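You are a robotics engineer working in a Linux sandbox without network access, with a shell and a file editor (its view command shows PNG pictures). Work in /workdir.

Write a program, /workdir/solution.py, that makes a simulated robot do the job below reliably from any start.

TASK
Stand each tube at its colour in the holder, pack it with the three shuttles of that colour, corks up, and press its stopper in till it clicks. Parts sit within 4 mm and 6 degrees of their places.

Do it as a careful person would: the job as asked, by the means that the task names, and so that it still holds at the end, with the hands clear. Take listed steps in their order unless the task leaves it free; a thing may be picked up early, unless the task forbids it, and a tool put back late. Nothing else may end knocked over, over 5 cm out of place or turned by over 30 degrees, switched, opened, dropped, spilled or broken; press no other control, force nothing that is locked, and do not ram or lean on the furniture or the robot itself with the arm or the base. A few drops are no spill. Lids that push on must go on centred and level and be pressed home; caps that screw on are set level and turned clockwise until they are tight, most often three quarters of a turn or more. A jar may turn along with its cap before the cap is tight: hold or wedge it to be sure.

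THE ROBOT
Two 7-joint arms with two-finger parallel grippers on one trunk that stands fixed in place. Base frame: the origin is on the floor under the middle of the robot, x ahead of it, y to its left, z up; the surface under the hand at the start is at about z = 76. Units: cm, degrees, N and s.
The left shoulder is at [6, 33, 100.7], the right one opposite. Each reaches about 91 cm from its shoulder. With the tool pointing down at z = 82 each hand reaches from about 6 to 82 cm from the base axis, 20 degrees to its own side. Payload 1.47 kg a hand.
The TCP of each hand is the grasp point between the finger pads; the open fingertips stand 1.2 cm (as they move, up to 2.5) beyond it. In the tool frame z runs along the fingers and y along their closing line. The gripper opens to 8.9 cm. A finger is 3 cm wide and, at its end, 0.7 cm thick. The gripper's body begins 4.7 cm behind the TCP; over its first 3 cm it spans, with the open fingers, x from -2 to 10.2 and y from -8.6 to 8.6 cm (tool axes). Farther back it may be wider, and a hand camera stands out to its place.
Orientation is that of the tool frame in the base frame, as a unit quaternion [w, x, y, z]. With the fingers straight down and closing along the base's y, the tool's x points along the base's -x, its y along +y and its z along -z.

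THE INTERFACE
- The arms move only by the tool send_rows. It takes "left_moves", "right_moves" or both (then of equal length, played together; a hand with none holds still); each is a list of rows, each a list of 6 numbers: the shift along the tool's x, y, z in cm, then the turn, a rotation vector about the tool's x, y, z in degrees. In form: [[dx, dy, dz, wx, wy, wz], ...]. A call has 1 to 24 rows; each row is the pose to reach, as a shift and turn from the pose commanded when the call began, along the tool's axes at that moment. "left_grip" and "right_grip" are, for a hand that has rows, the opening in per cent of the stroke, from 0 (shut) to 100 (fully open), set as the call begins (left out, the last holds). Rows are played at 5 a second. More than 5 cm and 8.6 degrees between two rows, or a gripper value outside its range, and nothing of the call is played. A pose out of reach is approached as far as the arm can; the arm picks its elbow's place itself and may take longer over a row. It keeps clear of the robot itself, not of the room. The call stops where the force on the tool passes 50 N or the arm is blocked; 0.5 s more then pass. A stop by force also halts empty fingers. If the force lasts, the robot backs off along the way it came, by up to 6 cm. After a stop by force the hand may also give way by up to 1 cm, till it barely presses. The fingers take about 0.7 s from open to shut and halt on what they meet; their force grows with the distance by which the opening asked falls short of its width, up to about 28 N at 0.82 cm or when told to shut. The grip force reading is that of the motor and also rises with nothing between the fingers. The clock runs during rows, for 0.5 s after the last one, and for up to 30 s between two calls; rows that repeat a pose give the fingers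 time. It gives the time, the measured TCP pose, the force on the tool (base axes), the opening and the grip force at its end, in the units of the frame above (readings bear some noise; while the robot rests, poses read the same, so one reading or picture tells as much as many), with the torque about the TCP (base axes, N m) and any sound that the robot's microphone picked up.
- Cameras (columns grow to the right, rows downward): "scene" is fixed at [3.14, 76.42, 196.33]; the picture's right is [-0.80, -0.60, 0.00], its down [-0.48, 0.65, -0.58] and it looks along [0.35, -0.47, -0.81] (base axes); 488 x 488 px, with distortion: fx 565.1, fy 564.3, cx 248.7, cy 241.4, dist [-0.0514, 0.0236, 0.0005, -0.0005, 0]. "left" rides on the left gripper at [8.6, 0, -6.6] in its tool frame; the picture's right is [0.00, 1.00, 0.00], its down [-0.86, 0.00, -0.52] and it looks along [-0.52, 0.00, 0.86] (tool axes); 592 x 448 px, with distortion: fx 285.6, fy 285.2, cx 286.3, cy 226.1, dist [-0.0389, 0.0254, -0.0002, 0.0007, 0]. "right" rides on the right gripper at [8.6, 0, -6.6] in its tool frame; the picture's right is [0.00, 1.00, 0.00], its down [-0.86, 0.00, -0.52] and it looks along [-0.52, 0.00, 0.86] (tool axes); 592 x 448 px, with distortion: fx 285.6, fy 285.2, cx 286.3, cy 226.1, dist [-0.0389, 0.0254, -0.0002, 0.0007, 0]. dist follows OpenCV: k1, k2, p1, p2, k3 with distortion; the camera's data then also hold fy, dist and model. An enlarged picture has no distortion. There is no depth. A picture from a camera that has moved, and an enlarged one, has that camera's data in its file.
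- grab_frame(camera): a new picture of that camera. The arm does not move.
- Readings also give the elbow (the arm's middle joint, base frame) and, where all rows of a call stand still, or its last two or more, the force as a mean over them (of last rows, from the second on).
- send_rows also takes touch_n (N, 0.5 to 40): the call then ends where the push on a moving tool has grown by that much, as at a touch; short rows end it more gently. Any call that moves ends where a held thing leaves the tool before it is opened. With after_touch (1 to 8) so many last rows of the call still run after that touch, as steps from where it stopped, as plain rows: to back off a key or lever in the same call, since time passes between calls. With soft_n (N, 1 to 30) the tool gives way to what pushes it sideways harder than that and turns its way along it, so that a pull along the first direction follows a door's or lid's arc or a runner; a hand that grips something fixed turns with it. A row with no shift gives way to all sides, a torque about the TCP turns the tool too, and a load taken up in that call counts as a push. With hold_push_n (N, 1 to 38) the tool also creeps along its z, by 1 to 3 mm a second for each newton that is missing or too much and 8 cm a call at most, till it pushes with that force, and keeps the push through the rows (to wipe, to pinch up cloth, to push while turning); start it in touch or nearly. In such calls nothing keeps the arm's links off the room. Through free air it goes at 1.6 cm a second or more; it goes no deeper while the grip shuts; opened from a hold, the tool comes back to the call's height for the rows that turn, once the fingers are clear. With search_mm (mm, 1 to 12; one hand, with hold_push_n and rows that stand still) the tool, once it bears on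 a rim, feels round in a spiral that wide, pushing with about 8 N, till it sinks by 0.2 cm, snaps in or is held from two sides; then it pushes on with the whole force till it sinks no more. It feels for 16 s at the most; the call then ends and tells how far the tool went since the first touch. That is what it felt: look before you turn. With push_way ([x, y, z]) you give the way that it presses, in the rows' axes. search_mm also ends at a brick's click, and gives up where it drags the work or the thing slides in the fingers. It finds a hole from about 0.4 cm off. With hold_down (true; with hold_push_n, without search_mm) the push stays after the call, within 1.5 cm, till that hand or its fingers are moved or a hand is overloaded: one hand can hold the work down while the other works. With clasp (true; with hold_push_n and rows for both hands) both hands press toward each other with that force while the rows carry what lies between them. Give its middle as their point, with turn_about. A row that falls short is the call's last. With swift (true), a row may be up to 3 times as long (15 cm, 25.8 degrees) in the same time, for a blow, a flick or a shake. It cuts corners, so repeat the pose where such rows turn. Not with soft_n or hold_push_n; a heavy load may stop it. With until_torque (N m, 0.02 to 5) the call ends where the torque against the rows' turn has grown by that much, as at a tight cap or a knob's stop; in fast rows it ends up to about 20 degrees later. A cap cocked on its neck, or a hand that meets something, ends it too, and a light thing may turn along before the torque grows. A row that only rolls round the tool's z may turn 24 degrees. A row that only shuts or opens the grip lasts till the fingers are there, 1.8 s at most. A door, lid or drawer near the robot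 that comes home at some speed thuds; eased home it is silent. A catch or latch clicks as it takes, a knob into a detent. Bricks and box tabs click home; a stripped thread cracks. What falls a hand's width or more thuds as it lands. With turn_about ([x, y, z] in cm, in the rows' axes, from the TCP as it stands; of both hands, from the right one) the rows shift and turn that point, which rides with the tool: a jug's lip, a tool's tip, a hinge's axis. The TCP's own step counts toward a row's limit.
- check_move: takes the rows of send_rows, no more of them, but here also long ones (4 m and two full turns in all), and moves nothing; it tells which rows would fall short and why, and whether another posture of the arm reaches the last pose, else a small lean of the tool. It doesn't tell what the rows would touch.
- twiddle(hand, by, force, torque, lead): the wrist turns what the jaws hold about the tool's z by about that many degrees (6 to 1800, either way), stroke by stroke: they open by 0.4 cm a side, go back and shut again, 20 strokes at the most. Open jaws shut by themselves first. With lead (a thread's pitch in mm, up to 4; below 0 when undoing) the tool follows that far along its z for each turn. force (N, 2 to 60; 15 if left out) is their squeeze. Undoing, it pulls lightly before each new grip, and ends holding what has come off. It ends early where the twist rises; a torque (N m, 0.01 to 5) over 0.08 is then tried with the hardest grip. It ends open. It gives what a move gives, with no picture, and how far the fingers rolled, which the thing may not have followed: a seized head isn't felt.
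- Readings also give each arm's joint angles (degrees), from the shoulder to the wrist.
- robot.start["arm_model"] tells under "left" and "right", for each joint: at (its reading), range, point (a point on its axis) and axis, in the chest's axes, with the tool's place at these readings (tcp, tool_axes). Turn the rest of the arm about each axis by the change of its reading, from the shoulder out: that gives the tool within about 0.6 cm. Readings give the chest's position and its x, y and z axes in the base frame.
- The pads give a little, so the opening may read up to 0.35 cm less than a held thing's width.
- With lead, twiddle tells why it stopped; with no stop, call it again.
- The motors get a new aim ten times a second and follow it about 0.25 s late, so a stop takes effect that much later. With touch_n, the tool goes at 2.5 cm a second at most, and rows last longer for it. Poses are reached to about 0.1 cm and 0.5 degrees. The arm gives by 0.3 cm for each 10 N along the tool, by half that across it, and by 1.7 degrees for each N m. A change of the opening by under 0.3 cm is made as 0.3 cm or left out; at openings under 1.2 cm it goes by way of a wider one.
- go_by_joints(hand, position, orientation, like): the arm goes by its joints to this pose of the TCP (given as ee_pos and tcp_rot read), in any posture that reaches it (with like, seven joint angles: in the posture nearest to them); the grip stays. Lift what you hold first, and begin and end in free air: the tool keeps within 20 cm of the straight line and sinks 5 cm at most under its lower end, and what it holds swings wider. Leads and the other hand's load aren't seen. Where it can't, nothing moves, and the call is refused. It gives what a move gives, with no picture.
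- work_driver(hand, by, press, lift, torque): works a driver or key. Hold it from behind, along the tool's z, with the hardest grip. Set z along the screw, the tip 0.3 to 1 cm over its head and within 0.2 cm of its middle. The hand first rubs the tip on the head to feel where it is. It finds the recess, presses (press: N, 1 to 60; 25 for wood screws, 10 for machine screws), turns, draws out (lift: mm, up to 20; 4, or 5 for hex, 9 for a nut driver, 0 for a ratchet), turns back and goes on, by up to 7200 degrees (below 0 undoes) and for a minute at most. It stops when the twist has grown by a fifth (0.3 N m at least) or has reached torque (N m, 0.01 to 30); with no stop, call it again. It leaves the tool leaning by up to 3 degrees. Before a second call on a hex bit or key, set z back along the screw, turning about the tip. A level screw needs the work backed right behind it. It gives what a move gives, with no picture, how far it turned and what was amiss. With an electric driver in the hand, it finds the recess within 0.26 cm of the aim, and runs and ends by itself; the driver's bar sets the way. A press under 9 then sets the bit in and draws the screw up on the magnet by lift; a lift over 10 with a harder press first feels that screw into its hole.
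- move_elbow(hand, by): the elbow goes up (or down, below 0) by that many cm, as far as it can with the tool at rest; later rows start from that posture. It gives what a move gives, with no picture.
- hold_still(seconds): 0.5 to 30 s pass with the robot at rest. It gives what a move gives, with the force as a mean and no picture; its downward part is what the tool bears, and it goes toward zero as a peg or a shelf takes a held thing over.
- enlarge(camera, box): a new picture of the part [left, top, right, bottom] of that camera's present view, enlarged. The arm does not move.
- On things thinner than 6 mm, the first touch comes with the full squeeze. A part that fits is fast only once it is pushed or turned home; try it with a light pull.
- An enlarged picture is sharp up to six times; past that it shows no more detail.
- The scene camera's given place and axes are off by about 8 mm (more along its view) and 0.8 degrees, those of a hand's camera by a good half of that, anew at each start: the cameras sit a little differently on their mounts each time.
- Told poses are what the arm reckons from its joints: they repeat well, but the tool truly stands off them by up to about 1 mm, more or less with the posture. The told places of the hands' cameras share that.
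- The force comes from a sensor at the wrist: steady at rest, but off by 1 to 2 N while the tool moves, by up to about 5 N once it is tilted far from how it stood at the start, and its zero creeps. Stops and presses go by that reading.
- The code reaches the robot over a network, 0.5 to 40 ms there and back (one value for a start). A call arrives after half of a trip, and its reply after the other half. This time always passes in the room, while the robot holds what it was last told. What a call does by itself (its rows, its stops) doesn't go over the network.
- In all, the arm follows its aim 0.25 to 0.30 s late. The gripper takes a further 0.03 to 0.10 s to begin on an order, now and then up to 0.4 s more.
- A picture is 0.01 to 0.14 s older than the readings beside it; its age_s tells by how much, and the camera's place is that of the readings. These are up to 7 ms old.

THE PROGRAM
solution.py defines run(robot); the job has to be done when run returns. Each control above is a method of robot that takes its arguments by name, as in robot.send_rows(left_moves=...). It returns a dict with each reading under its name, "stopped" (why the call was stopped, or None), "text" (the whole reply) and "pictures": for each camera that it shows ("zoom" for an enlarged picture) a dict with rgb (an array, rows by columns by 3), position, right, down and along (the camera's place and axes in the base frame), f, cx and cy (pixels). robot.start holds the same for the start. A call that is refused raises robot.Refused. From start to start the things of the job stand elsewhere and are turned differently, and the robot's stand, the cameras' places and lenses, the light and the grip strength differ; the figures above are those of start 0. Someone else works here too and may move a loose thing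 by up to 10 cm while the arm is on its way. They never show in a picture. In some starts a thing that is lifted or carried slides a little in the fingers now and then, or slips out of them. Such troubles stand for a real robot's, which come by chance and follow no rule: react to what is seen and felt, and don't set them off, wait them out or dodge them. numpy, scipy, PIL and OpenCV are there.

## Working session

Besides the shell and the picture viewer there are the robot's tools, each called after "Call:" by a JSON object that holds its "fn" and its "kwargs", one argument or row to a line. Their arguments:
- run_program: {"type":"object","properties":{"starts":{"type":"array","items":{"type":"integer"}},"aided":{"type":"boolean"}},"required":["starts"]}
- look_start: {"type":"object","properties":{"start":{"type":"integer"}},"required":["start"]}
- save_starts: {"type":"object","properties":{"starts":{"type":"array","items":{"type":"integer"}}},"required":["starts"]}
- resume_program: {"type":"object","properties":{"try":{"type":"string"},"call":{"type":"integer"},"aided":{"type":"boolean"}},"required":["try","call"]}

Start 0 reads:
time: 0.0
left_ee_pos: [45.42, 29.68, 102.86]
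left_tcp_rot: [0.0, -0.001, 1.0, 0.0]
left_contact_force: [0.0, 0.0, 0.0]
left_torque: [0.0, 0.0, 0.0]
left_opening: 8.88
left_gripper_force: 0.1
left_joint angles: [72.3, -31.6, -54.4, 122.0, -25.7, 78.9, -152.2]
left_elbow: [6.2, 46.5, 127.31]
right_ee_pos: [43.32, -16.31, 101.28]
right_tcp_rot: [0.0, -0.001, 1.0, 0.0]
right_contact_force: [0.0, 0.0, 0.0]
right_torque: [0.0, 0.0, 0.0]
right_opening: 8.88
right_gripper_force: 0.0
right_joint angles: [82.9, -22.5, -51.0, 122.6, -18.1, 72.8, -140.4]
right_elbow: [9.1, -41.6, 129.0]
chest position: [0.0, 0.01, 100.71]
chest axes: [[1.0, 0.0004, 0.0], [-0.0004, 1.0, 0.0], [0.0, 0.0, 1.0]]
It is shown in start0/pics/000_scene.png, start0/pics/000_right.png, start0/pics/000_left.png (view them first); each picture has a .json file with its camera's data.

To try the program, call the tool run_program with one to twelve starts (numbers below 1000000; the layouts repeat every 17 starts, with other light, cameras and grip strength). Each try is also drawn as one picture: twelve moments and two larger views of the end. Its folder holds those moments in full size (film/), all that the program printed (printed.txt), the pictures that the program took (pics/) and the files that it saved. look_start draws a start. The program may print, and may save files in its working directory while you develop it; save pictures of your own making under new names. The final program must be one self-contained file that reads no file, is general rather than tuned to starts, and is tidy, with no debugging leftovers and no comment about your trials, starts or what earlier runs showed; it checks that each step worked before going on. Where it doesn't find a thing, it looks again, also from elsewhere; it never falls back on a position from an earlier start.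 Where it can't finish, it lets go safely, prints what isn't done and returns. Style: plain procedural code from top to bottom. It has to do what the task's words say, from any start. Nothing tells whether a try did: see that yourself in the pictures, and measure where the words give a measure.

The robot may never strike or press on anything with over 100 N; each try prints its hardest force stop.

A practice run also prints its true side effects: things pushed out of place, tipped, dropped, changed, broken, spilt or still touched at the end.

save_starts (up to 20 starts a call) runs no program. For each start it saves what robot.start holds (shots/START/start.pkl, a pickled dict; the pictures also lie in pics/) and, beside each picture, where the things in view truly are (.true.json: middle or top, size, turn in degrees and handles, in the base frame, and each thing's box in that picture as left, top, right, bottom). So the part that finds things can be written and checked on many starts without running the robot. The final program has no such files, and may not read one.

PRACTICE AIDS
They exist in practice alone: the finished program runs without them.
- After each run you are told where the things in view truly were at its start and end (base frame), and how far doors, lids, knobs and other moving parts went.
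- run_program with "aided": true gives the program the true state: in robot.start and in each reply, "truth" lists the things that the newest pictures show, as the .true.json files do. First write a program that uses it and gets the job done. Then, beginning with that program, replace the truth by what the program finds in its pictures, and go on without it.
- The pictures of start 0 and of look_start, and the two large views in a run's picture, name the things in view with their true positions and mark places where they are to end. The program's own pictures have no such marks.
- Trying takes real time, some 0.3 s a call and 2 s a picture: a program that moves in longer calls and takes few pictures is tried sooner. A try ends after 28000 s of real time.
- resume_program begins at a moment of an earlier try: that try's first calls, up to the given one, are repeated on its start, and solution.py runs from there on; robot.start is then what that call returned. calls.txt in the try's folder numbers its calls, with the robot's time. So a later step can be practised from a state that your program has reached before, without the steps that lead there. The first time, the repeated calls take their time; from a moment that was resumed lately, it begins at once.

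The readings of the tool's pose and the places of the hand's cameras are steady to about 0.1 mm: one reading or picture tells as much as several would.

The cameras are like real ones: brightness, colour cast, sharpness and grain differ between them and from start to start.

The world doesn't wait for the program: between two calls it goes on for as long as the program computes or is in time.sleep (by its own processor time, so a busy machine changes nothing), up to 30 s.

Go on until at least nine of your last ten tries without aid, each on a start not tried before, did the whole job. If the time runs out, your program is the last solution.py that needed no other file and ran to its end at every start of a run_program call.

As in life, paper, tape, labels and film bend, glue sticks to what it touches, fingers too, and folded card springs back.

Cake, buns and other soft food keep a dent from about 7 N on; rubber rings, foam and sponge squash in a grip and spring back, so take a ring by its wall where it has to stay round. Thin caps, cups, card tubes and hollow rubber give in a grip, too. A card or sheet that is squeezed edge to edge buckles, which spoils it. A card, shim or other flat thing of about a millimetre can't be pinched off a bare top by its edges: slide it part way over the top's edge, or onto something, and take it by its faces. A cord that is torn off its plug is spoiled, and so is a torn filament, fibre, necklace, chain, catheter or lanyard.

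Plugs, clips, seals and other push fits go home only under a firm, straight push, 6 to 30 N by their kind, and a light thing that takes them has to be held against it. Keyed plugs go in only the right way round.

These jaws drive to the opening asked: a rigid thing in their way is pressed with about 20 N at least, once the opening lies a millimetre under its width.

```bash
cd /workdir; ls -laR . | head -50; cat start0/pics/*.json; nproc; free -g; python3 -c "import cv2, numpy, scipy; print(cv2.__version__, numpy.__version__, scipy.__version__)"
```

```text
.:
total 16
drwxr-xr-x  4 agent agent 4096 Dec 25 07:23 .
drwxr-xr-x 22 root  root  4096 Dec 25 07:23 ..
drwxr-xr-x  2 agent agent 4096 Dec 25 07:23 pics
drwxr-xr-x  3 agent agent 4096 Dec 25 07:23 start0

./pics:
total 8
drwxr-xr-x 2 agent agent 4096 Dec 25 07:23 .
drwxr-xr-x 4 agent agent 4096 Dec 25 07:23 ..

./start0:
total 12
drwxr-xr-x 3 agent agent 4096 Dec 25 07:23 .
drwxr-xr-x 4 agent agent 4096 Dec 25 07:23 ..
drwxr-xr-x 2 agent agent 4096 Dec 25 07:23 pics

./start0/pics:
total 1304
drwxr-xr-x 2 agent agent   4096 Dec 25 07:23 .
drwxr-xr-x 3 agent agent   4096 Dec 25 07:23 ..
-rw-r--r-- 1 agent agent    271 Jan  1  1970 000_left.json
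-rw-r--r-- 1 agent agent 452032 Jan  1  1970 000_left.png
-rw-r--r-- 1 agent agent    272 Jan  1  1970 000_right.json
-rw-r--r-- 1 agent agent 405378 Jan  1  1970 000_right.png
-rw-r--r-- 1 agent agent    274 Jan  1  1970 000_scene.json
-rw-r--r-- 1 agent agent 454414 Jan  1  1970 000_scene.png
{"position": [36.79, 29.78, 109.59], "right": [-0.0015, 1.0, 0.0001], "down": [0.8563, 0.0013, 0.5165], "along": [0.5165, 0.0009, -0.8563], "f": 285.6, "cx": 286.3, "cy": 226.1, "fy": 285.2, "dist": [-0.0389, 0.0254, -0.0002, 0.0007, 0], "model": "radial", "age_s": 0.05}{"position": [34.72, -16.27, 107.9], "right": [-0.0011, 1.0, 0.0002], "down": [0.8559, 0.0009, 0.5173], "along": [0.5173, 0.0007, -0.8559], "f": 285.6, "cx": 286.3, "cy": 226.1, "fy": 285.2, "dist": [-0.0389, 0.0254, -0.0002, 0.0007, 0], "model": "radial", "age_s": 0.015}{"position": [3.14, 76.42, 196.33], "right": [-0.8036, -0.5951, 0.0], "down": [-0.4839, 0.6535, -0.582], "along": [0.3463, -0.4677, -0.8132], "f": 565.1, "cx": 248.7, "cy": 241.4, "fy": 564.3, "dist": [-0.0514, 0.0236, 0.0005, -0.0005, 0], "model": "radial", "age_s": 0.041}2
               total        used        free      shared  buff/cache   available
Mem:               3           0           3           0           0           3
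Swap:              0           0           0
4.12.0 2.3.5 1.16.1
```

View /workdir/start0/pics/000_scene.png

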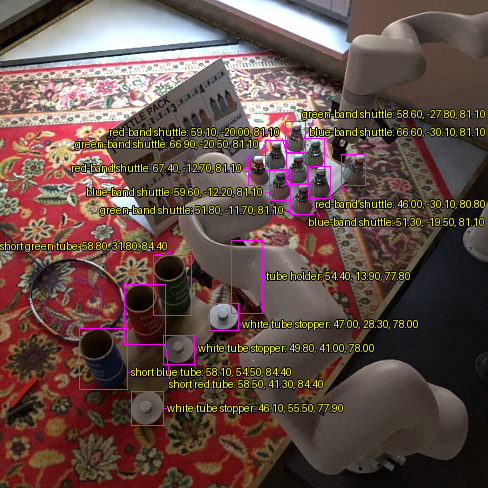

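View /workdir/start0/pics/000_right.png

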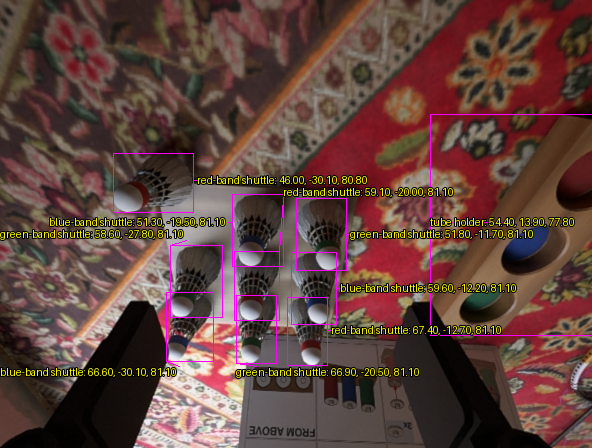

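View /workdir/start0/pics/000_left.png

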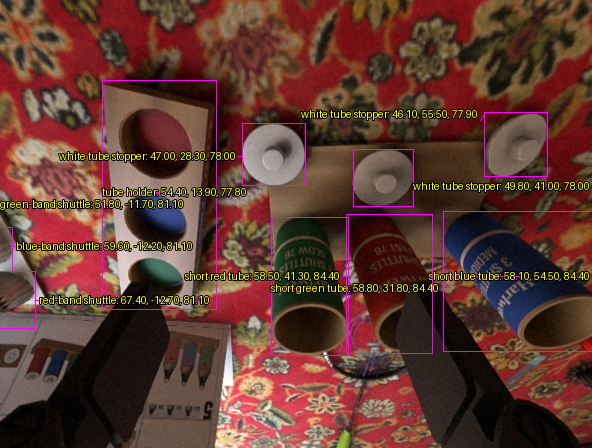

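Call:
{"fn": "save_starts", "kwargs": {
  "starts": [0,1,2,3,4,5,6,7,8,9,10,11,12,13,14,15,16]
}}

```text
shots/0: start.pkl, pics/000_scene.true.json, pics/000_right.true.json, pics/000_left.true.json
shots/1: start.pkl, pics/000_scene.true.json, pics/000_right.true.json, pics/000_left.true.json
shots/2: start.pkl, pics/000_scene.true.json, pics/000_right.true.json, pics/000_left.true.json
shots/3: start.pkl, pics/000_scene.true.json, pics/000_right.true.json, pics/000_left.true.json
shots/4: start.pkl, pics/000_scene.true.json, pics/000_right.true.json, pics/000_left.true.json
shots/5: start.pkl, pics/000_scene.true.json, pics/000_right.true.json, pics/000_left.true.json
shots/6: start.pkl, pics/000_scene.true.json, pics/000_right.true.json, pics/000_left.true.json
shots/7: start.pkl, pics/000_scene.true.json, pics/000_right.true.json, pics/000_left.true.json
shots/8: start.pkl, pics/000_scene.true.json, pics/000_right.true.json, pics/000_left.true.json
shots/9: start.pkl, pics/000_scene.true.json, pics/000_right.true.json, pics/000_left.true.json
shots/10: start.pkl, pics/000_scene.true.json, pics/000_right.true.json, pics/000_left.true.json
shots/11: start.pkl, pics/000_scene.true.json, pics/000_right.true.json, pics/000_left.true.json
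shots/12: start.pkl, pics/000_scene.true.json, pics/000_right.true.json, pics/000_left.true.json
shots/13: start.pkl, pics/000_scene.true.json, pics/000_right.true.json, pics/000_left.true.json
shots/14: start.pkl, pics/000_scene.true.json, pics/000_right.true.json, pics/000_left.true.json
shots/15: start.pkl, pics/000_scene.true.json, pics/000_right.true.json, pics/000_left.true.json
shots/16: start.pkl, pics/000_scene.true.json, pics/000_right.true.json, pics/000_left.true.json
```

```bash
cd /workdir; ls -R shots/0; for f in shots/0/pics/*.true.json; do echo $f; cat $f; echo; done; python3 -c "
import pickle
d=pickle.load(open('shots/0/start.pkl','rb'))
for k,v in d.items():
    if k=='pictures':
        for c,p in v.items(): print(c,{a:(b if a!='rgb' else b.shape) for a,b in p.items()})
    else: print(k,':',v)
"
```

```text
shots/0:
pics
start.pkl

shots/0/pics:
000_left.json
000_left.png
000_left.true.json
000_right.json
000_right.png
000_right.true.json
000_scene.json
000_scene.png
000_scene.true.json
shots/0/pics/000_left.true.json
{"time_s": 0.0, "things": [{"name": "tube holder", "centre": [54.4, 13.9, 77.8], "size": [28.5, 10.0, 3.6], "yaw": 166.0, "tilt": 0, "foot_top_z": [76.0, 79.6], "box": [102, 80, 216, 309]}, {"name": "short green tube", "centre": [58.8, 31.8, 84.4], "size": [7.0, 7.0, 15.2], "yaw": -88.0, "tilt": 0, "foot_top_z": [76.8, 92.0], "box": [271, 217, 348, 355]}, {"name": "green-band shuttle", "centre": [51.8, -11.7, 81.1], "size": [6.2, 5.9, 8.7], "yaw": 86.0, "tilt": 0, "foot_top_z": [76.8, 85.5], "box": [-21, 192, -16, 213]}, {"name": "green-band shuttle", "centre": [58.6, -27.8, 81.1], "size": [6.2, 5.9, 8.7], "yaw": 86.0, "tilt": 0, "foot_top_z": [76.8, 85.5]}, {"name": "green-band shuttle", "centre": [66.9, -20.5, 81.1], "size": [6.2,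 5.9, 8.7], "yaw": 86.0, "tilt": 0, "foot_top_z": [76.8, 85.5]}, {"name": "short blue tube", "centre": [58.1, 54.5, 84.4], "size": [7.0, 7.0, 15.2], "yaw": 178.0, "tilt": 0, "foot_top_z": [76.8, 92.0], "box": [443, 211, 597, 351]}, {"name": "blue-band shuttle", "centre": [51.3, -19.5, 81.1], "size": [6.2, 5.9, 8.7], "yaw": 86.0, "tilt": 0, "foot_top_z": [76.8, 85.5]}, {"name": "blue-band shuttle", "centre": [59.6, -12.2, 81.1], "size": [6.2, 5.9, 8.7], "yaw": 86.0, "tilt": 0, "foot_top_z": [76.8, 85.5], "box": [-22, 227, 12, 271]}, {"name": "blue-band shuttle", "centre": [66.6, -30.1, 81.1], "size": [6.2, 5.9, 8.7], "yaw": 99.0, "tilt": 0, "foot_top_z": [76.8, 85.5]}, {"name": "short red tube", "centre": [58.5, 41.3, 84.4], "size": [7.0, 7.0, 15.2], "yaw": -88.0, "tilt": 0, "foot_top_z": [76.8, 92.0], "box": [346, 214, 432, 353]}, {"name": "red-band shuttle", "centre": [46.0, -30.1, 80.8], "size": [6.2, 5.9, 8.7], "yaw": 112.0, "tilt": 10, "foot_top_z": [76.0, 85.7]}, {"name": "red-band shuttle", "centre": [59.1, -20.0, 81.1], "size": [6.2, 5.9, 8.7], "yaw": 86.0, "tilt": 0, "foot_top_z": [76.8, 85.5]}, {"name": "red-band shuttle", "centre": [67.4, -12.7, 81.1], "size": [6.2, 5.9, 8.7], "yaw": 86.0, "tilt": 0, "foot_top_z": [76.8, 85.5], "box": [-22, 271, 35, 328]}, {"name": "white tube stopper", "centre": [46.1, 55.5, 77.9], "size": [7.0, 7.0, 2.5], "yaw": 176.0, "tilt": 12, "foot_top_z": [75.8, 79.9], "box": [484, 112, 547, 176]}, {"name": "white tube stopper", "centre": [49.8, 41.0, 78.0], "size": [7.0, 7.0, 2.5], "yaw": 92.0, "tilt": 0, "foot_top_z": [76.8, 79.3], "box": [353, 149, 413, 206]}, {"name": "white tube stopper", "centre": [47.0, 28.3, 78.0], "size": [7.0, 7.0, 2.5], "yaw": -107.0, "tilt": 0, "foot_top_z": [76.8, 79.3], "box": [242, 123, 305, 185]}]}
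shots/0/pics/000_right.true.json
{"time_s": 0.0, "things": [{"name": "tube holder", "centre": [54.4, 13.9, 77.8], "size": [28.5, 10.0, 3.6], "yaw": 166.0, "tilt": 0, "foot_top_z": [76.0, 79.6], "box": [430, 114, 597, 335]}, {"name": "short green tube", "centre": [58.8, 31.8, 84.4], "size": [7.0, 7.0, 15.2], "yaw": -88.0, "tilt": 0, "foot_top_z": [76.8, 92.0]}, {"name": "green-band shuttle", "centre": [51.8, -11.7, 81.1], "size": [6.2, 5.9, 8.7], "yaw": 86.0, "tilt": 0, "foot_top_z": [76.8, 85.5], "box": [296, 198, 346, 270]}, {"name": "green-band shuttle", "centre": [58.6, -27.8, 81.1], "size": [6.2, 5.9, 8.7], "yaw": 86.0, "tilt": 0, "foot_top_z": [76.8, 85.5], "box": [170, 245, 222, 317]}, {"name": "green-band shuttle", "centre": [66.9, -20.5, 81.1], "size": [6.2, 5.9, 8.7], "yaw": 86.0, "tilt": 0, "foot_top_z": [76.8, 85.5], "box": [236, 295, 276, 363]}, {"name": "short blue tube", "centre": [58.1, 54.5, 84.4], "size": [7.0, 7.0, 15.2], "yaw": 178.0, "tilt": 0, "foot_top_z": [76.8, 92.0]}, {"name": "blue-band shuttle", "centre": [51.3, -19.5, 81.1], "size": [6.2, 5.9, 8.7], "yaw": 86.0, "tilt": 0, "foot_top_z": [76.8, 85.5], "box": [232, 194, 283, 266]}, {"name": "blue-band shuttle", "centre": [59.6, -12.2, 81.1], "size": [6.2, 5.9, 8.7], "yaw": 86.0, "tilt": 0, "foot_top_z": [76.8, 85.5], "box": [291, 252, 336, 324]}, {"name": "blue-band shuttle", "centre": [66.6, -30.1, 81.1], "size": [6.2, 5.9, 8.7], "yaw": 99.0, "tilt": 0, "foot_top_z": [76.8, 85.5], "box": [166, 292, 213, 361]}, {"name": "short red tube", "centre": [58.5, 41.3, 84.4], "size": [7.0, 7.0, 15.2], "yaw": -88.0, "tilt": 0, "foot_top_z": [76.8, 92.0]}, {"name": "red-band shuttle", "centre": [46.0, -30.1, 80.8], "size": [6.2, 5.9, 8.7], "yaw": 112.0, "tilt": 10, "foot_top_z": [76.0, 85.7], "box": [113,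 153, 193, 212]}, {"name": "red-band shuttle", "centre": [59.1, -20.0, 81.1], "size": [6.2, 5.9, 8.7], "yaw": 86.0, "tilt": 0, "foot_top_z": [76.8, 85.5], "box": [234, 251, 279, 320]}, {"name": "red-band shuttle", "centre": [67.4, -12.7, 81.1], "size": [6.2, 5.9, 8.7], "yaw": 86.0, "tilt": 0, "foot_top_z": [76.8, 85.5], "box": [287, 297, 327, 365]}, {"name": "white tube stopper", "centre": [46.1, 55.5, 77.9], "size": [7.0, 7.0, 2.5], "yaw": 176.0, "tilt": 12, "foot_top_z": [75.8, 79.9]}, {"name": "white tube stopper", "centre": [49.8, 41.0, 78.0], "size": [7.0, 7.0, 2.5], "yaw": 92.0, "tilt": 0, "foot_top_z": [76.8, 79.3]}, {"name": "white tube stopper", "centre": [47.0, 28.3, 78.0], "size": [7.0, 7.0, 2.5], "yaw": -107.0, "tilt": 0, "foot_top_z": [76.8, 79.3]}]}
shots/0/pics/000_scene.true.json
{"time_s": 0.0, "things": [{"name": "tube holder", "centre": [54.4, 13.9, 77.8], "size": [28.5, 10.0, 3.6], "yaw": 166.0, "tilt": 0, "foot_top_z": [76.0, 79.6], "box": [231, 240, 262, 313]}, {"name": "short green tube", "centre": [58.8, 31.8, 84.4], "size": [7.0, 7.0, 15.2], "yaw": -88.0, "tilt": 0, "foot_top_z": [76.8, 92.0], "box": [153, 255, 191, 315]}, {"name": "green-band shuttle", "centre": [51.8, -11.7, 81.1], "size": [6.2, 5.9, 8.7], "yaw": 86.0, "tilt": 0, "foot_top_z": [76.8, 85.5], "box": [290, 183, 313, 214]}, {"name": "green-band shuttle", "centre": [58.6, -27.8, 81.1], "size": [6.2, 5.9, 8.7], "yaw": 86.0, "tilt": 0, "foot_top_z": [76.8, 85.5], "box": [303, 138, 324, 169]}, {"name": "green-band shuttle", "centre": [66.9, -20.5, 81.1], "size": [6.2, 5.9, 8.7], "yaw": 86.0, "tilt": 0, "foot_top_z": [76.8, 85.5], "box": [265, 140, 286, 170]}, {"name": "short blue tube", "centre": [58.1, 54.5, 84.4], "size": [7.0, 7.0, 15.2], "yaw": 178.0, "tilt": 0, "foot_top_z": [76.8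, 92.0], "box": [79, 328, 127, 389]}, {"name": "blue-band shuttle", "centre": [51.3, -19.5, 81.1], "size": [6.2, 5.9, 8.7], "yaw": 86.0, "tilt": 0, "foot_top_z": [76.8, 85.5], "box": [308, 166, 330, 198]}, {"name": "blue-band shuttle", "centre": [59.6, -12.2, 81.1], "size": [6.2, 5.9, 8.7], "yaw": 86.0, "tilt": 0, "foot_top_z": [76.8, 85.5], "box": [269, 169, 290, 200]}, {"name": "blue-band shuttle", "centre": [66.6, -30.1, 81.1], "size": [6.2, 5.9, 8.7], "yaw": 99.0, "tilt": 0, "foot_top_z": [76.8, 85.5], "box": [285, 121, 305, 152]}, {"name": "short red tube", "centre": [58.5, 41.3, 84.4], "size": [7.0, 7.0, 15.2], "yaw": -88.0, "tilt": 0, "foot_top_z": [76.8, 92.0], "box": [124, 284, 165, 344]}, {"name": "red-band shuttle", "centre": [46.0, -30.1, 80.8], "size": [6.2, 5.9, 8.7], "yaw": 112.0, "tilt": 10, "foot_top_z": [76.0, 85.7], "box": [341, 154, 365, 185]}, {"name": "red-band shuttle", "centre": [59.1, -20.0, 81.1], "size": [6.2, 5.9, 8.7], "yaw": 86.0, "tilt": 0, "foot_top_z": [76.8, 85.5], "box": [286, 153, 307, 184]}, {"name": "red-band shuttle", "centre": [67.4, -12.7, 81.1], "size": [6.2, 5.9, 8.7], "yaw": 86.0, "tilt": 0, "foot_top_z": [76.8, 85.5], "box": [248, 155, 269, 185]}, {"name": "white tube stopper", "centre": [46.1, 55.5, 77.9], "size": [7.0, 7.0, 2.5], "yaw": 176.0, "tilt": 12, "foot_top_z": [75.8, 79.9], "box": [131, 391, 163, 425]}, {"name": "white tube stopper", "centre": [49.8, 41.0, 78.0], "size": [7.0, 7.0, 2.5], "yaw": 92.0, "tilt": 0, "foot_top_z": [76.8, 79.3], "box": [163, 335, 194, 364]}, {"name": "white tube stopper", "centre": [47.0, 28.3, 78.0], "size": [7.0, 7.0, 2.5], "yaw": -107.0, "tilt": 0, "foot_top_z": [76.8, 79.3], "box": [209, 303, 238, 330]}]}
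stopped : None
text : time: 0.0
left_ee_pos: [45.42, 29.68, 102.86]
left_tcp_rot: [0.0, -0.001, 1.0, 0.0]
left_contact_force: [0.0, 0.0, 0.0]
left_torque: [0.0, 0.0, 0.0]
left_opening: 8.88
left_gripper_force: 0.1
left_joint angles: [72.3, -31.6, -54.4, 122.0, -25.7, 78.9, -152.2]
left_elbow: [6.2, 46.5, 127.31]
right_ee_pos: [43.32, -16.31, 101.28]
right_tcp_rot: [0.0, -0.001, 1.0, 0.0]
right_contact_force: [0.0, 0.0, 0.0]
right_torque: [0.0, 0.0, 0.0]
right_opening: 8.88
right_gripper_force: 0.0
right_joint angles: [82.9, -22.5, -51.0, 122.6, -18.1, 72.8, -140.4]
right_elbow: [9.1, -41.6, 129.0]
chest position: [0.0, 0.01, 100.71]
chest axes: [[1.0, 0.0004, 0.0], [-0.0004, 1.0, 0.0], [0.0, 0.0, 1.0]]
time : 0.0
left_ee_pos : [45.42, 29.68, 102.86]
left_tcp_rot : [0.0, -0.001, 1.0, 0.0]
left_contact_force : [0.0, 0.0, 0.0]
left_torque : [0.0, 0.0, 0.0]
left_opening : 8.88
left_gripper_force : 0.1
left_joint angles : [72.3, -31.6, -54.4, 122.0, -25.7, 78.9, -152.2]
left_elbow : [6.2, 46.5, 127.31]
right_ee_pos : [43.32, -16.31, 101.28]
right_tcp_rot : [0.0, -0.001, 1.0, 0.0]
right_contact_force : [0.0, 0.0, 0.0]
right_torque : [0.0, 0.0, 0.0]
right_opening : 8.88
right_gripper_force : 0.0
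right_joint angles : [82.9, -22.5, -51.0, 122.6, -18.1, 72.8, -140.4]
right_elbow : [9.1, -41.6, 129.0]
chest position : [0.0, 0.01, 100.71]
chest axes : [[1.0, 0.0004, 0.0], [-0.0004, 1.0, 0.0], [0.0, 0.0, 1.0]]
scene {'position': array([  3.14,  76.42, 196.33]), 'right': array([-0.8036, -0.5951,  0.    ]), 'down': array([-0.4839,  0.6535, -0.582 ]), 'along': array([ 0.3463, -0.4677, -0.8132]), 'f': 565.1, 'cx': 248.7, 'cy': 241.4, 'fy': 564.3, 'dist': array([-0.0514,  0.0236,  0.0005, -0.0005,  0.    ]), 'model': 'radial', 'age_s': 0.041, 'rgb': (488, 488, 3)}
right {'position': array([ 34.72, -16.27, 107.9 ]), 'right': array([-1.1e-03,  1.0e+00,  2.0e-04]), 'down': array([0.8559, 0.0009, 0.5173]), 'along': array([ 5.173e-01,  7.000e-04, -8.559e-01]), 'f': 285.6, 'cx': 286.3, 'cy': 226.1, 'fy': 285.2, 'dist': array([-0.0389,  0.0254, -0.0002,  0.0007,  0.    ]), 'model': 'radial', 'age_s': 0.015, 'rgb': (448, 592, 3)}
left {'position': array([ 36.79,  29.78, 109.59]), 'right': array([-1.5e-03,  1.0e+00,  1.0e-04]), 'down': array([0.8563, 0.0013, 0.5165]), 'along': array([ 0.5165,  0.0009, -0.8563]), 'f': 285.6, 'cx': 286.3, 'cy': 226.1, 'fy': 285.2, 'dist': array([-0.0389,  0.0254, -0.0002,  0.0007,  0.    ]), 'model': 'radial', 'age_s': 0.05, 'rgb': (448, 592, 3)}
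arm_model : {'left': {'at': [72.32, -31.62, -54.37, 121.98, -25.72, 78.95, -152.24], 'range': [[-175.0, 175.0], [-116.0, 118.0], [-175.0, 175.0], [-3.0, 181.0], [-175.0, 175.0], [-95.0, 178.0], [-175.0, 175.0]], 'point': [[6.0, 33.0, 0.0], [6.0, 33.0, 0.0], [1.33, 47.64, 24.95], [6.19, 46.45, 26.55], [38.7, 33.19, 26.83], [38.7, 33.19, 26.83], [45.43, 29.65, 17.13]], 'axis': [[0.0, 0.0, -1.0], [0.9528, 0.3037, 0.0], [0.1592, -0.4995, -0.8515], [0.3449, 0.8363, -0.4261], [-0.869, 0.4561, 0.1919], [0.4647, 0.8855, -0.0002], [0.0003, 0.0001, 1.0]], 'slides': [False, False, False, False, False, False, False], 'tcp': [45.43, 29.65, 2.15], 'tool_axes': [[-1.0, -0.0012, 0.0003], [-0.0012, 1.0, -0.0001], [-0.0003, -0.0001, -1.0]]}, 'right': {'at': [82.89, -22.46, -50.99, 122.6, -18.11, 72.79, -140.4], 'range': [[-175.0, 175.0], [-116.0, 118.0], [-175.0, 175.0], [-3.0, 181.0], [-175.0, 175.0], [-95.0, 178.0], [-175.0, 175.0]], 'point': [[6.0, -33.0, 0.0], [6.0, -33.0, 0.0], [4.61, -44.11, 27.08], [9.04, -41.58, 28.34], [37.45, -21.17, 25.26], [37.45, -21.17, 25.26], [43.31, -16.32, 15.57]], 'axis': [[0.0, 0.0, 1.0], [-0.9923, 0.1238, 0.0], [-0.0473, -0.3791, 0.9242], [-0.5357, 0.7905, 0.2968], [0.7357, 0.6095, -0.2953], [-0.638, 0.77, -0.0001], [0.0005, 0.0003, -1.0]], 'slides': [False, False, False, False, False, False, False], 'tcp': [43.32, -16.32, 0.59], 'tool_axes': [[-1.0, -0.0008, -0.0005], [-0.0008, 1.0, 0.0003], [0.0005, 0.0003, -1.0]]}}
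```

```bash
cd /workdir; mkdir -p view; python3 -c "
from PIL import Image
import numpy as np
for g in range(0,17,3):
    rows=[]
    for s in range(g,min(g+3,17)):
        ims=[np.array(Image.open(f'shots/{s}/pics/000_{c}.png').convert('RGB')) for c in ['scene','right','left']]
        H=488
        ims=[np.pad(i,((0,H-i.shape[0]),(0,0),(0,0))) for i in ims]
        rows.append(np.hstack(ims))
    Image.fromarray(np.vstack(rows)).save(f'view/m{g}.png')
"
python3 - <<'E'
import json,pickle
for s in range(17):
    th={}
    d=pickle.load(open(f'/workdir/shots/{s}/start.pkl','rb'))
    print('start',s,d['left_ee_pos'],d['right_ee_pos'],d['chest position'],d['left_tcp_rot'], d['scene']['position'])
    for c in ['scene','right','left']:
        for t in json.load(open(f'/workdir/shots/{s}/pics/000_{c}.true.json'))['things']:
            th[(t['name'],tuple(t['centre']))]=t
    for k in sorted(th):
        t=th[k]
        print('   ',t['name'],t['centre'],t['size'],t['yaw'],t['tilt'],t['foot_top_z'], {a:b for a,b in t.items() if a not in ('name','centre','size','yaw','tilt','foot_top_z','box')} or '')
E
```

```text
Traceback (most recent call last):
  File "<stdin>", line 5, in <module>
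KeyError: 'scene'
```

View /workdir/view/m0.png

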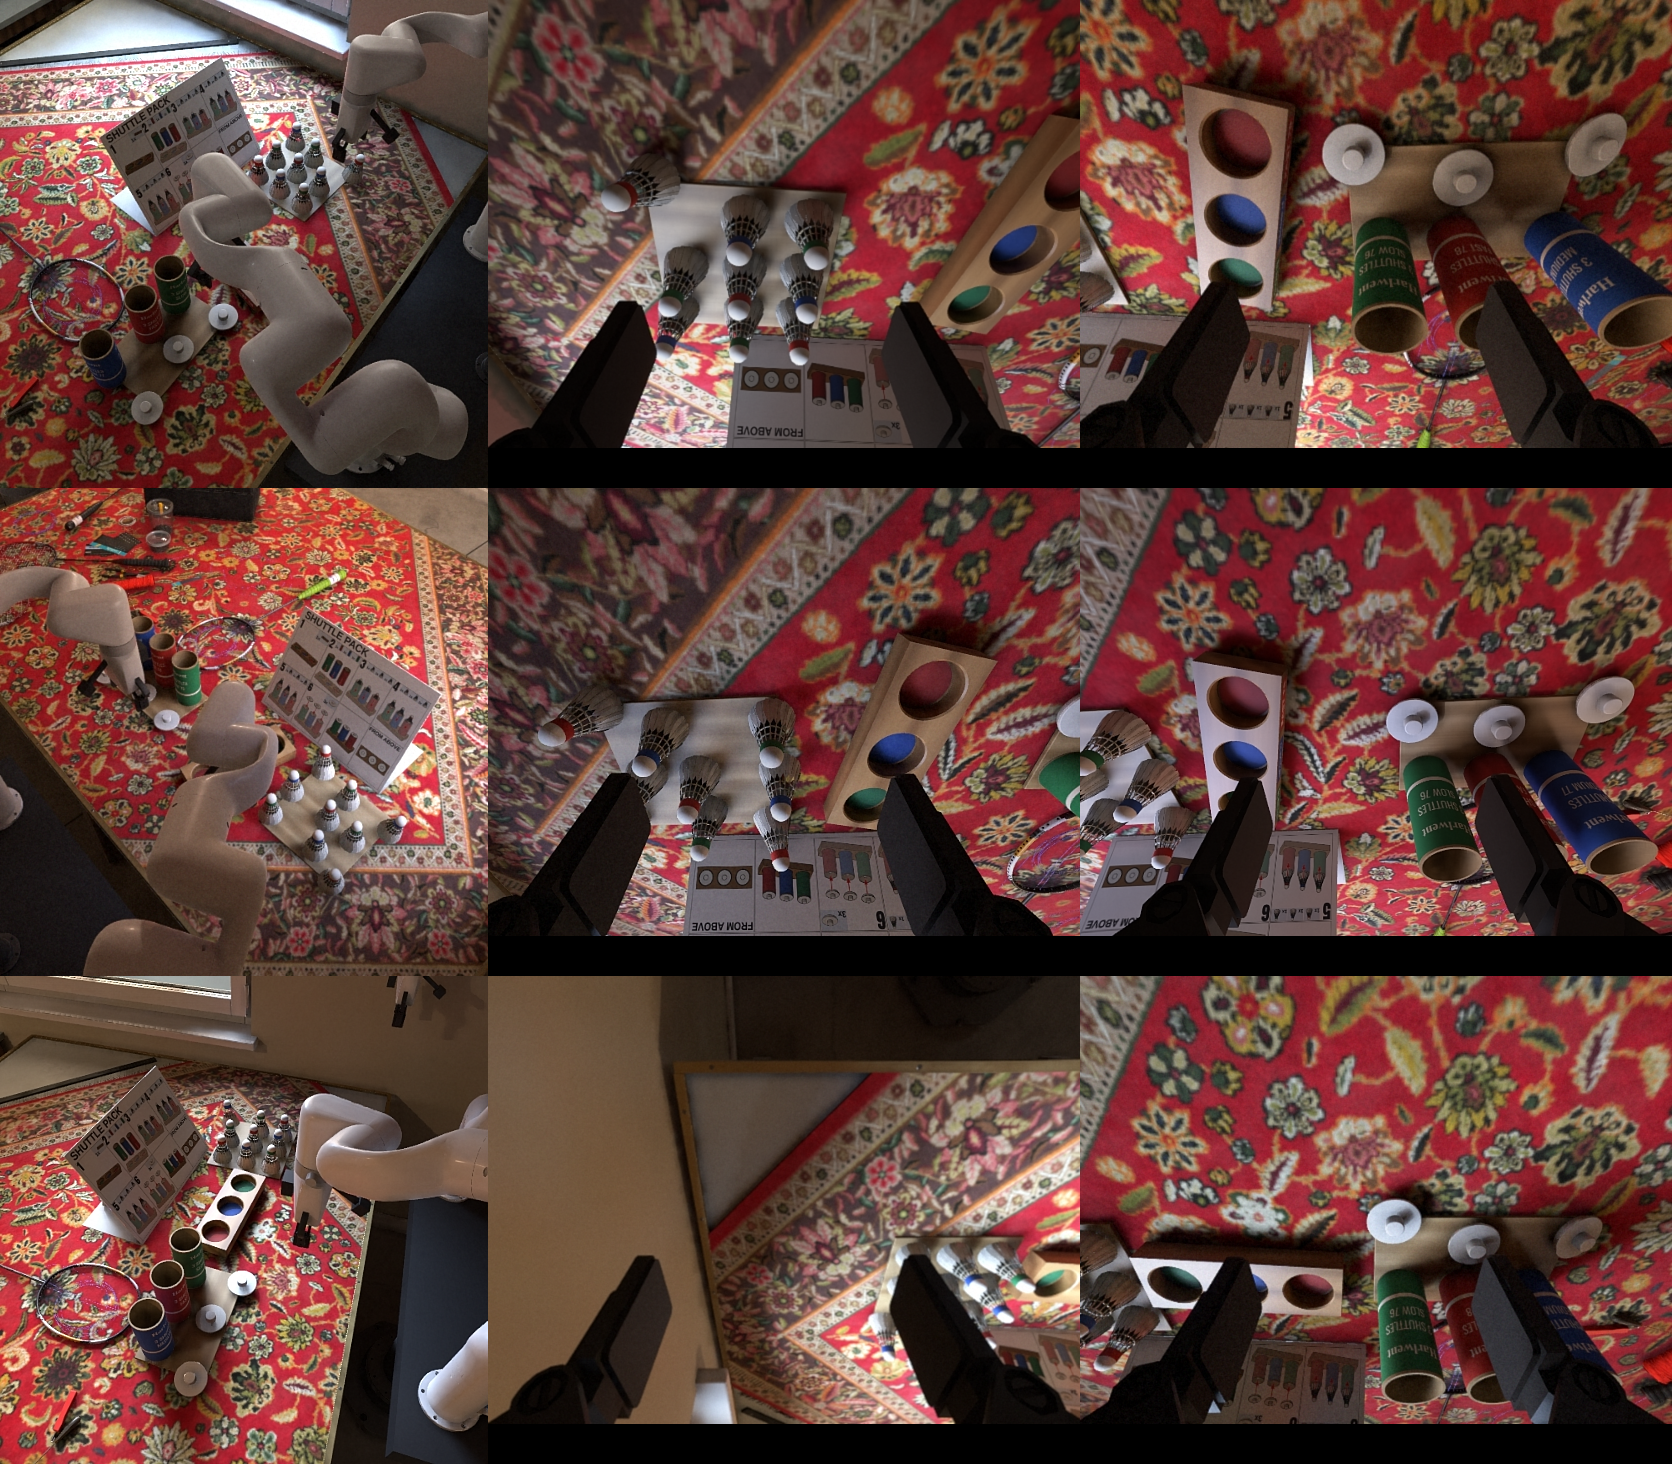

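```bash
cd /workdir; python3 - <<'E'
import json,pickle
for s in range(17):
    th={}
    d=pickle.load(open(f'/workdir/shots/{s}/start.pkl','rb'))
    print('start',s,d['left_ee_pos'],d['right_ee_pos'],d['chest position'],d['left_tcp_rot'],d['right_tcp_rot'], d['pictures']['scene']['position'])
    for c in ['scene','right','left']:
        for t in json.load(open(f'/workdir/shots/{s}/pics/000_{c}.true.json'))['things']:
            th[(t['name'],tuple(t['centre']))]=t
    out=[]
    for k in sorted(th):
        t=th[k]
        n=t['name'].replace('short ','').replace('-band shuttle','S').replace('white tube stopper','stop').replace('tube holder','HOLD').replace(' tube','T')
        out.append(f"{n}({t['centre'][0]},{t['centre'][1]},{t['centre'][2]}"+(f" yaw{t['yaw']} {t['size']}" if n=='HOLD' else '')+(f" t{t['tilt']}" if t['tilt'] else '')+")")
    print('   ',' '.join(out))
E
```

```text
start 0 [45.42, 29.68, 102.86] [43.32, -16.31, 101.28] [0.0, 0.01, 100.71] [0.0, -0.001, 1.0, 0.0] [0.0, -0.001, 1.0, 0.0] [  3.14  76.42 196.33]
    blueS(51.3,-19.5,81.1) blueS(59.6,-12.2,81.1) blueS(66.6,-30.1,81.1) greenS(51.8,-11.7,81.1) greenS(58.6,-27.8,81.1) greenS(66.9,-20.5,81.1) redS(46.0,-30.1,80.8 t10) redS(59.1,-20.0,81.1) redS(67.4,-12.7,81.1) blueT(58.1,54.5,84.4) greenT(58.8,31.8,84.4) redT(58.5,41.3,84.4) HOLD(54.4,13.9,77.8 yaw166.0 [28.5, 10.0, 3.6]) stop(46.1,55.5,77.9 t12) stop(47.0,28.3,78.0) stop(49.8,41.0,78.0)
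start 1 [42.06, 19.24, 102.88] [43.91, -14.49, 101.62] [0.01, -0.0, 100.69] [0.001, -0.001, 1.0, 0.001] [0.0, -0.001, 1.0, 0.0] [  5.43 -60.36 198.01]
    blueS(56.5,-28.1,81.1) blueS(63.6,-13.1,81.1) blueS(73.3,-37.5,80.9 t12) greenS(55.2,-14.3,81.1) greenS(64.6,-32.4,81.1) greenS(72.0,-24.2,81.1) redS(53.1,-36.5,80.8 t10) redS(64.2,-24.6,81.1) redS(74.4,-13.5,80.9 t14) blueT(63.1,47.4,84.4) greenT(63.8,28.4,84.4) redT(63.4,37.9,84.4) HOLD(59.1,1.7,77.8 yaw168.0 [28.5, 10.0, 3.6]) stop(50.8,50.7,78.0) stop(53.7,25.4,78.0) stop(54.8,37.6,78.0)
start 2 [42.98, 17.16, 100.85] [33.01, -62.65, 110.29] [0.02, -0.01, 100.71] [0.0, 0.0, 1.0, 0.0] [0.001, 0.0, 1.0, -0.001] [ 37.98  72.57 166.15]
    blueS(60.2,-29.5,81.1) blueS(68.0,-21.7,81.1) blueS(79.8,-39.5,80.9 t13) greenS(60.2,-21.7,81.1) greenS(68.0,-37.3,81.1) greenS(75.8,-29.5,81.1) redS(60.2,-37.3,81.1) redS(68.0,-29.5,81.1) redS(75.8,-21.7,81.1) blueT(68.3,41.2,84.4) greenT(68.1,22.2,84.4) redT(68.2,31.7,84.4) HOLD(65.9,-0.8,77.8 yaw85.0 [28.5, 10.0, 3.6]) stop(55.6,20.7,78.0) stop(58.6,45.9,77.9 t14) stop(59.5,31.7,78.0)
start 3 [37.6, 11.09, 108.95] [33.3, -62.37, 100.9] [0.0, -0.01, 100.71] [0.0, -0.001, 1.0, 0.0] [-0.001, 0.0, 1.0, 0.0] [ 31.31 -65.19 177.81]
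    blueS(60.4,-31.0,81.1) blueS(67.9,-23.0,81.1) blueS(76.3,-38.3,81.1) greenS(60.1,-23.3,81.1) greenS(68.5,-38.5,81.1) greenS(76.0,-30.5,81.1) redS(55.6,-40.6,80.9 t12) redS(68.2,-30.8,81.1) redS(75.7,-22.7,81.1) blueT(69.0,40.3,84.4) greenT(69.2,21.3,84.4) redT(69.1,30.8,84.4) HOLD(65.2,3.8,77.8 yaw175.0 [28.5, 10.0, 3.6]) stop(56.0,41.9,78.0 t15) stop(58.8,21.2,78.0) stop(60.4,30.7,78.0)
start 4 [38.35, 7.92, 108.32] [39.01, -24.8, 111.79] [-0.0, -0.01, 100.69] [0.0, -0.001, 1.0, 0.0] [0.001, 0.0, 1.0, -0.001] [ 26.59  27.08 180.58]
    blueS(50.6,-32.8,81.1) blueS(59.4,-21.6,81.1) blueS(66.7,-37.4,81.1) greenS(46.1,-20.0,80.9 t13) greenS(58.9,-37.2,81.1) greenS(66.9,-29.6,81.1) redS(49.0,-41.6,80.9 t12) redS(59.1,-29.4,81.1) redS(68.5,-21.8,81.1) blueT(58.7,40.1,84.4) greenT(59.7,21.1,84.4) redT(59.2,30.6,84.4) HOLD(52.8,1.4,77.8 yaw163.0 [28.5, 10.0, 3.6]) stop(45.6,41.2,78.0 t15) stop(48.0,18.5,78.0) stop(50.5,30.2,78.0)
start 5 [43.82, 14.8, 106.4] [39.98, -23.38, 110.06] [-0.0, -0.0, 100.7] [0.0, -0.001, 1.0, -0.001] [0.0, -0.001, 1.0, 0.0] [ 30.21  19.78 188.58]
    blueS(50.3,-28.4,81.1) blueS(58.4,-20.8,81.1) blueS(67.3,-42.1,80.8 t11) greenS(50.6,-20.6,81.1) greenS(57.8,-36.4,81.1) greenS(65.9,-28.9,81.1) redS(49.3,-39.7,81.1) redS(58.1,-28.6,81.1) redS(66.2,-21.1,81.1) blueT(58.8,41.0,84.4) greenT(57.6,21.5,84.4) redT(58.8,31.5,84.4) HOLD(53.1,3.0,77.8 yaw-6.0 [28.5, 10.0, 3.6]) stop(47.5,18.5,78.0) stop(49.1,45.4,78.0 t15) stop(50.1,31.5,78.0)
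start 6 [37.79, 10.26, 111.13] [44.74, -24.58, 102.43] [0.01, 0.01, 100.72] [0.0, 0.0, 1.0, 0.001] [0.001, 0.0, 1.0, 0.001] [  1.24  96.13 160.85]
    blueS(51.9,-35.2,81.1) blueS(59.2,-26.9,81.1) blueS(67.9,-42.0,81.1) greenS(50.8,-25.1,81.1) greenS(60.1,-42.5,81.1) greenS(67.5,-34.3,81.1) redS(50.9,-43.8,81.1) redS(59.7,-34.7,81.1) redS(67.0,-26.5,81.1) blueT(58.5,39.9,84.4) greenT(58.8,20.9,84.4) redT(58.6,30.4,84.4) HOLD(54.9,-1.5,77.8 yaw3.0 [28.5, 10.0, 3.6]) stop(46.9,40.6,78.0) stop(49.3,17.7,78.0) stop(49.9,30.3,78.0)
start 7 [38.6, 6.65, 106.74] [30.22, -64.88, 106.71] [0.0, -0.0, 100.71] [0.001, 0.0, 1.0, 0.0] [0.002, 0.001, 1.0, 0.001] [ 24.54  76.87 136.06]
    blueS(55.2,-34.5,81.1) blueS(63.0,-26.7,81.1) blueS(72.7,-43.0,81.1) greenS(55.2,-26.7,81.1) greenS(63.0,-42.3,81.1) greenS(70.8,-34.5,81.1) redS(55.2,-42.3,81.1) redS(63.0,-34.5,81.1) redS(74.0,-26.1,81.1) blueT(64.0,35.7,84.4) greenT(63.2,16.8,84.4) redT(63.6,26.2,84.4) HOLD(57.8,-5.7,77.8 yaw-44.0 [28.5, 10.0, 3.6]) stop(51.7,24.5,78.0) stop(52.1,14.9,78.0) stop(55.3,36.1,78.0)
start 8 [35.07, 17.49, 111.72] [30.2, -49.55, 101.99] [0.02, -0.03, 100.72] [-0.001, -0.002, 1.0, -0.001] [0.001, 0.003, 1.0, 0.001] [ 13.57  86.1  145.91]
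    blueS(54.4,-17.6,81.1) blueS(63.0,-6.7,81.1) blueS(70.8,-22.3,81.1) greenS(55.2,-6.7,81.1) greenS(63.0,-22.3,81.1) greenS(70.8,-14.5,81.1) redS(51.6,-27.5,80.8 t9) redS(63.0,-14.5,81.1) redS(72.8,-1.2,80.8 t10) blueT(63.8,56.0,84.4) greenT(63.8,37.0,84.4) redT(63.8,46.5,84.4) HOLD(57.1,11.3,77.8 yaw6.0 [28.5, 10.0, 3.6]) stop(55.1,37.0,78.0) stop(55.1,46.5,78.0) stop(55.1,56.0,78.0)
start 9 [39.24, 24.57, 111.79] [30.34, -49.42, 102.07] [0.0, 0.0, 100.7] [0.0, -0.001, 1.0, -0.001] [0.0, 0.0, 1.0, 0.0] [ 34.39  63.39 178.86]
    blueS(58.5,-15.9,81.1) blueS(68.0,-6.7,81.1) blueS(78.5,-27.0,80.8 t11) greenS(60.4,-5.0,81.1) greenS(68.0,-22.3,81.1) greenS(75.8,-14.5,81.1) redS(56.5,-26.1,80.8 t10) redS(68.0,-14.5,81.1) redS(79.2,-1.8,80.8 t9) blueT(68.8,55.5,84.4) greenT(68.5,36.6,84.4) redT(68.7,46.1,84.4) HOLD(63.3,15.2,77.8 yaw-151.0 [28.5, 10.0, 3.6]) stop(59.8,36.7,78.0) stop(60.0,46.2,78.0) stop(60.1,55.7,78.0)
start 10 [37.67, 10.78, 107.09] [39.13, -24.64, 108.72] [0.01, -0.01, 100.72] [0.0, -0.001, 1.0, 0.0] [0.0, -0.001, 1.0, 0.0] [ 40.62  77.91 145.67]
    blueS(60.2,-29.5,81.1) blueS(65.6,-18.7,81.1) blueS(79.4,-41.1,80.8 t10) greenS(55.3,-18.5,80.8 t10) greenS(68.0,-37.3,81.1) greenS(78.9,-31.8,81.1) redS(56.7,-41.0,80.8 t11) redS(68.0,-29.5,81.1) redS(78.0,-21.6,81.1) blueT(68.1,40.8,84.4) greenT(68.5,21.8,84.4) redT(68.3,31.3,84.4) HOLD(65.6,0.3,77.8 yaw-174.0 [28.5, 10.0, 3.6]) stop(59.4,40.6,78.0) stop(59.6,31.1,78.0) stop(59.8,21.6,78.0)
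start 11 [42.56, 18.2, 103.43] [41.53, -20.44, 105.83] [-0.01, 0.01, 100.69] [0.0, 0.0, 1.0, 0.0] [0.0, 0.0, 1.0, 0.0] [ -6.1   98.31 160.41]
    blueS(50.2,-24.5,81.1) blueS(58.0,-16.7,81.1) blueS(65.8,-32.3,81.1) greenS(47.6,-12.6,80.9 t12) greenS(58.0,-32.3,81.1) greenS(65.8,-24.5,81.1) redS(48.4,-33.3,81.1) redS(58.0,-24.5,81.1) redS(65.8,-16.7,81.1) blueT(59.8,44.4,84.4) greenT(58.9,25.6,84.4) redT(58.6,35.1,84.4) HOLD(58.5,5.2,77.8 yaw145.0 [28.5, 10.0, 3.6]) stop(45.6,34.7,78.0 t15) stop(47.1,45.8,78.0) stop(50.2,25.3,78.0)
start 12 [52.69, 28.46, 101.49] [29.95, -50.02, 108.31] [-0.0, -0.01, 100.71] [0.0, -0.001, 1.0, 0.0] [0.0, 0.0, 1.0, 0.0] [ -8.16 147.79 183.87]
    blueS(55.7,-14.3,81.1) blueS(63.3,-6.2,81.1) blueS(71.6,-27.1,80.9 t13) greenS(55.5,-6.5,81.1) greenS(60.9,-23.0,81.1) greenS(71.3,-13.8,81.1) redS(50.4,-23.6,80.9 t12) redS(63.5,-14.0,81.1) redS(71.1,-6.0,81.1) blueT(64.9,54.4,84.4) greenT(63.9,35.4,84.4) redT(64.4,44.9,84.4) HOLD(60.7,9.5,77.8 yaw-8.0 [28.5, 10.0, 3.6]) stop(50.2,35.7,77.8 t12) stop(55.7,45.4,78.0) stop(56.2,54.9,78.0)
start 13 [38.7, 25.39, 111.76] [30.18, -49.71, 107.21] [-0.0, 0.0, 100.7] [0.0, 0.0, 1.0, 0.0] [0.0, 0.0, 1.0, 0.0] [  1.64 117.95 161.57]
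    blueS(53.4,-16.1,81.1) blueS(63.5,-7.5,81.1) blueS(73.2,-23.8,81.1) greenS(55.7,-7.7,81.1) greenS(63.9,-23.1,81.1) greenS(71.5,-15.1,81.1) redS(55.1,-27.0,81.1) redS(63.7,-15.3,81.1) redS(71.3,-7.3,81.1) blueT(63.6,57.4,84.4) greenT(64.7,38.5,84.4) redT(64.2,48.0,84.4) HOLD(58.4,12.9,77.8 yaw-153.0 [28.5, 10.0, 3.6]) stop(50.7,47.0,77.9 t13) stop(54.9,56.9,78.0) stop(55.0,35.3,78.0)
start 14 [45.05, 27.46, 107.32] [37.23, -58.1, 106.71] [-0.01, 0.0, 100.7] [0.0, -0.001, 1.0, 0.0] [-0.001, -0.001, 1.0, -0.001] [  1.32  66.22 208.93]
    blueS(51.5,-20.0,81.1) blueS(59.0,-11.8,81.1) blueS(71.4,-28.9,80.9 t14) greenS(51.2,-12.2,81.1) greenS(59.9,-32.7,80.9 t14) greenS(67.1,-19.3,81.1) redS(51.9,-27.8,81.1) redS(59.3,-19.6,81.1) redS(66.7,-11.5,81.1) blueT(57.4,54.9,84.4) greenT(59.3,32.6,84.4) redT(58.9,42.1,84.4) HOLD(56.5,9.8,77.8 yaw122.0 [28.5, 10.0, 3.6]) stop(46.2,52.8,78.0) stop(47.8,30.9,78.0) stop(50.2,41.8,78.0)
start 15 [37.61, 10.98, 108.02] [33.64, -61.97, 106.47] [0.01, -0.02, 100.71] [0.0, 0.0, 1.0, 0.0] [0.0, 0.0, 1.0, 0.0] [ 26.27 -59.28 180.65]
    blueS(59.9,-27.5,81.1) blueS(68.5,-21.7,81.1) blueS(80.1,-41.9,80.8 t10) greenS(55.9,-17.9,80.8 t9) greenS(68.8,-37.3,81.1) greenS(76.4,-29.4,81.1) redS(61.0,-37.4,81.1) redS(68.6,-29.5,81.1) redS(76.3,-21.6,81.1) blueT(70.1,42.7,84.4) greenT(68.8,23.7,84.4) redT(66.6,32.8,84.4) HOLD(65.5,1.1,77.8 yaw35.0 [28.5, 10.0, 3.6]) stop(57.5,33.0,78.0) stop(60.1,24.3,78.0) stop(61.4,43.3,78.0)
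start 16 [44.69, 12.23, 102.94] [33.26, -62.34, 104.87] [-0.0, 0.01, 100.69] [0.0, 0.001, 1.0, 0.001] [0.0, 0.0, 1.0, 0.0] [ 34.82 -14.57 197.54]
    blueS(60.2,-29.5,81.1) blueS(68.0,-21.7,81.1) blueS(75.8,-37.3,81.1) greenS(60.2,-21.7,81.1) greenS(67.5,-39.7,81.1) greenS(75.8,-29.5,81.1) redS(56.5,-42.4,80.8 t9) redS(68.0,-29.5,81.1) redS(80.0,-19.9,80.9 t14) blueT(69.0,43.0,84.4) greenT(68.7,20.9,84.4) redT(68.4,30.4,84.4) HOLD(62.3,2.6,77.8 yaw171.0 [28.5, 10.0, 3.6]) stop(57.7,20.3,78.0) stop(59.4,39.6,78.0) stop(59.7,30.1,78.0)
```

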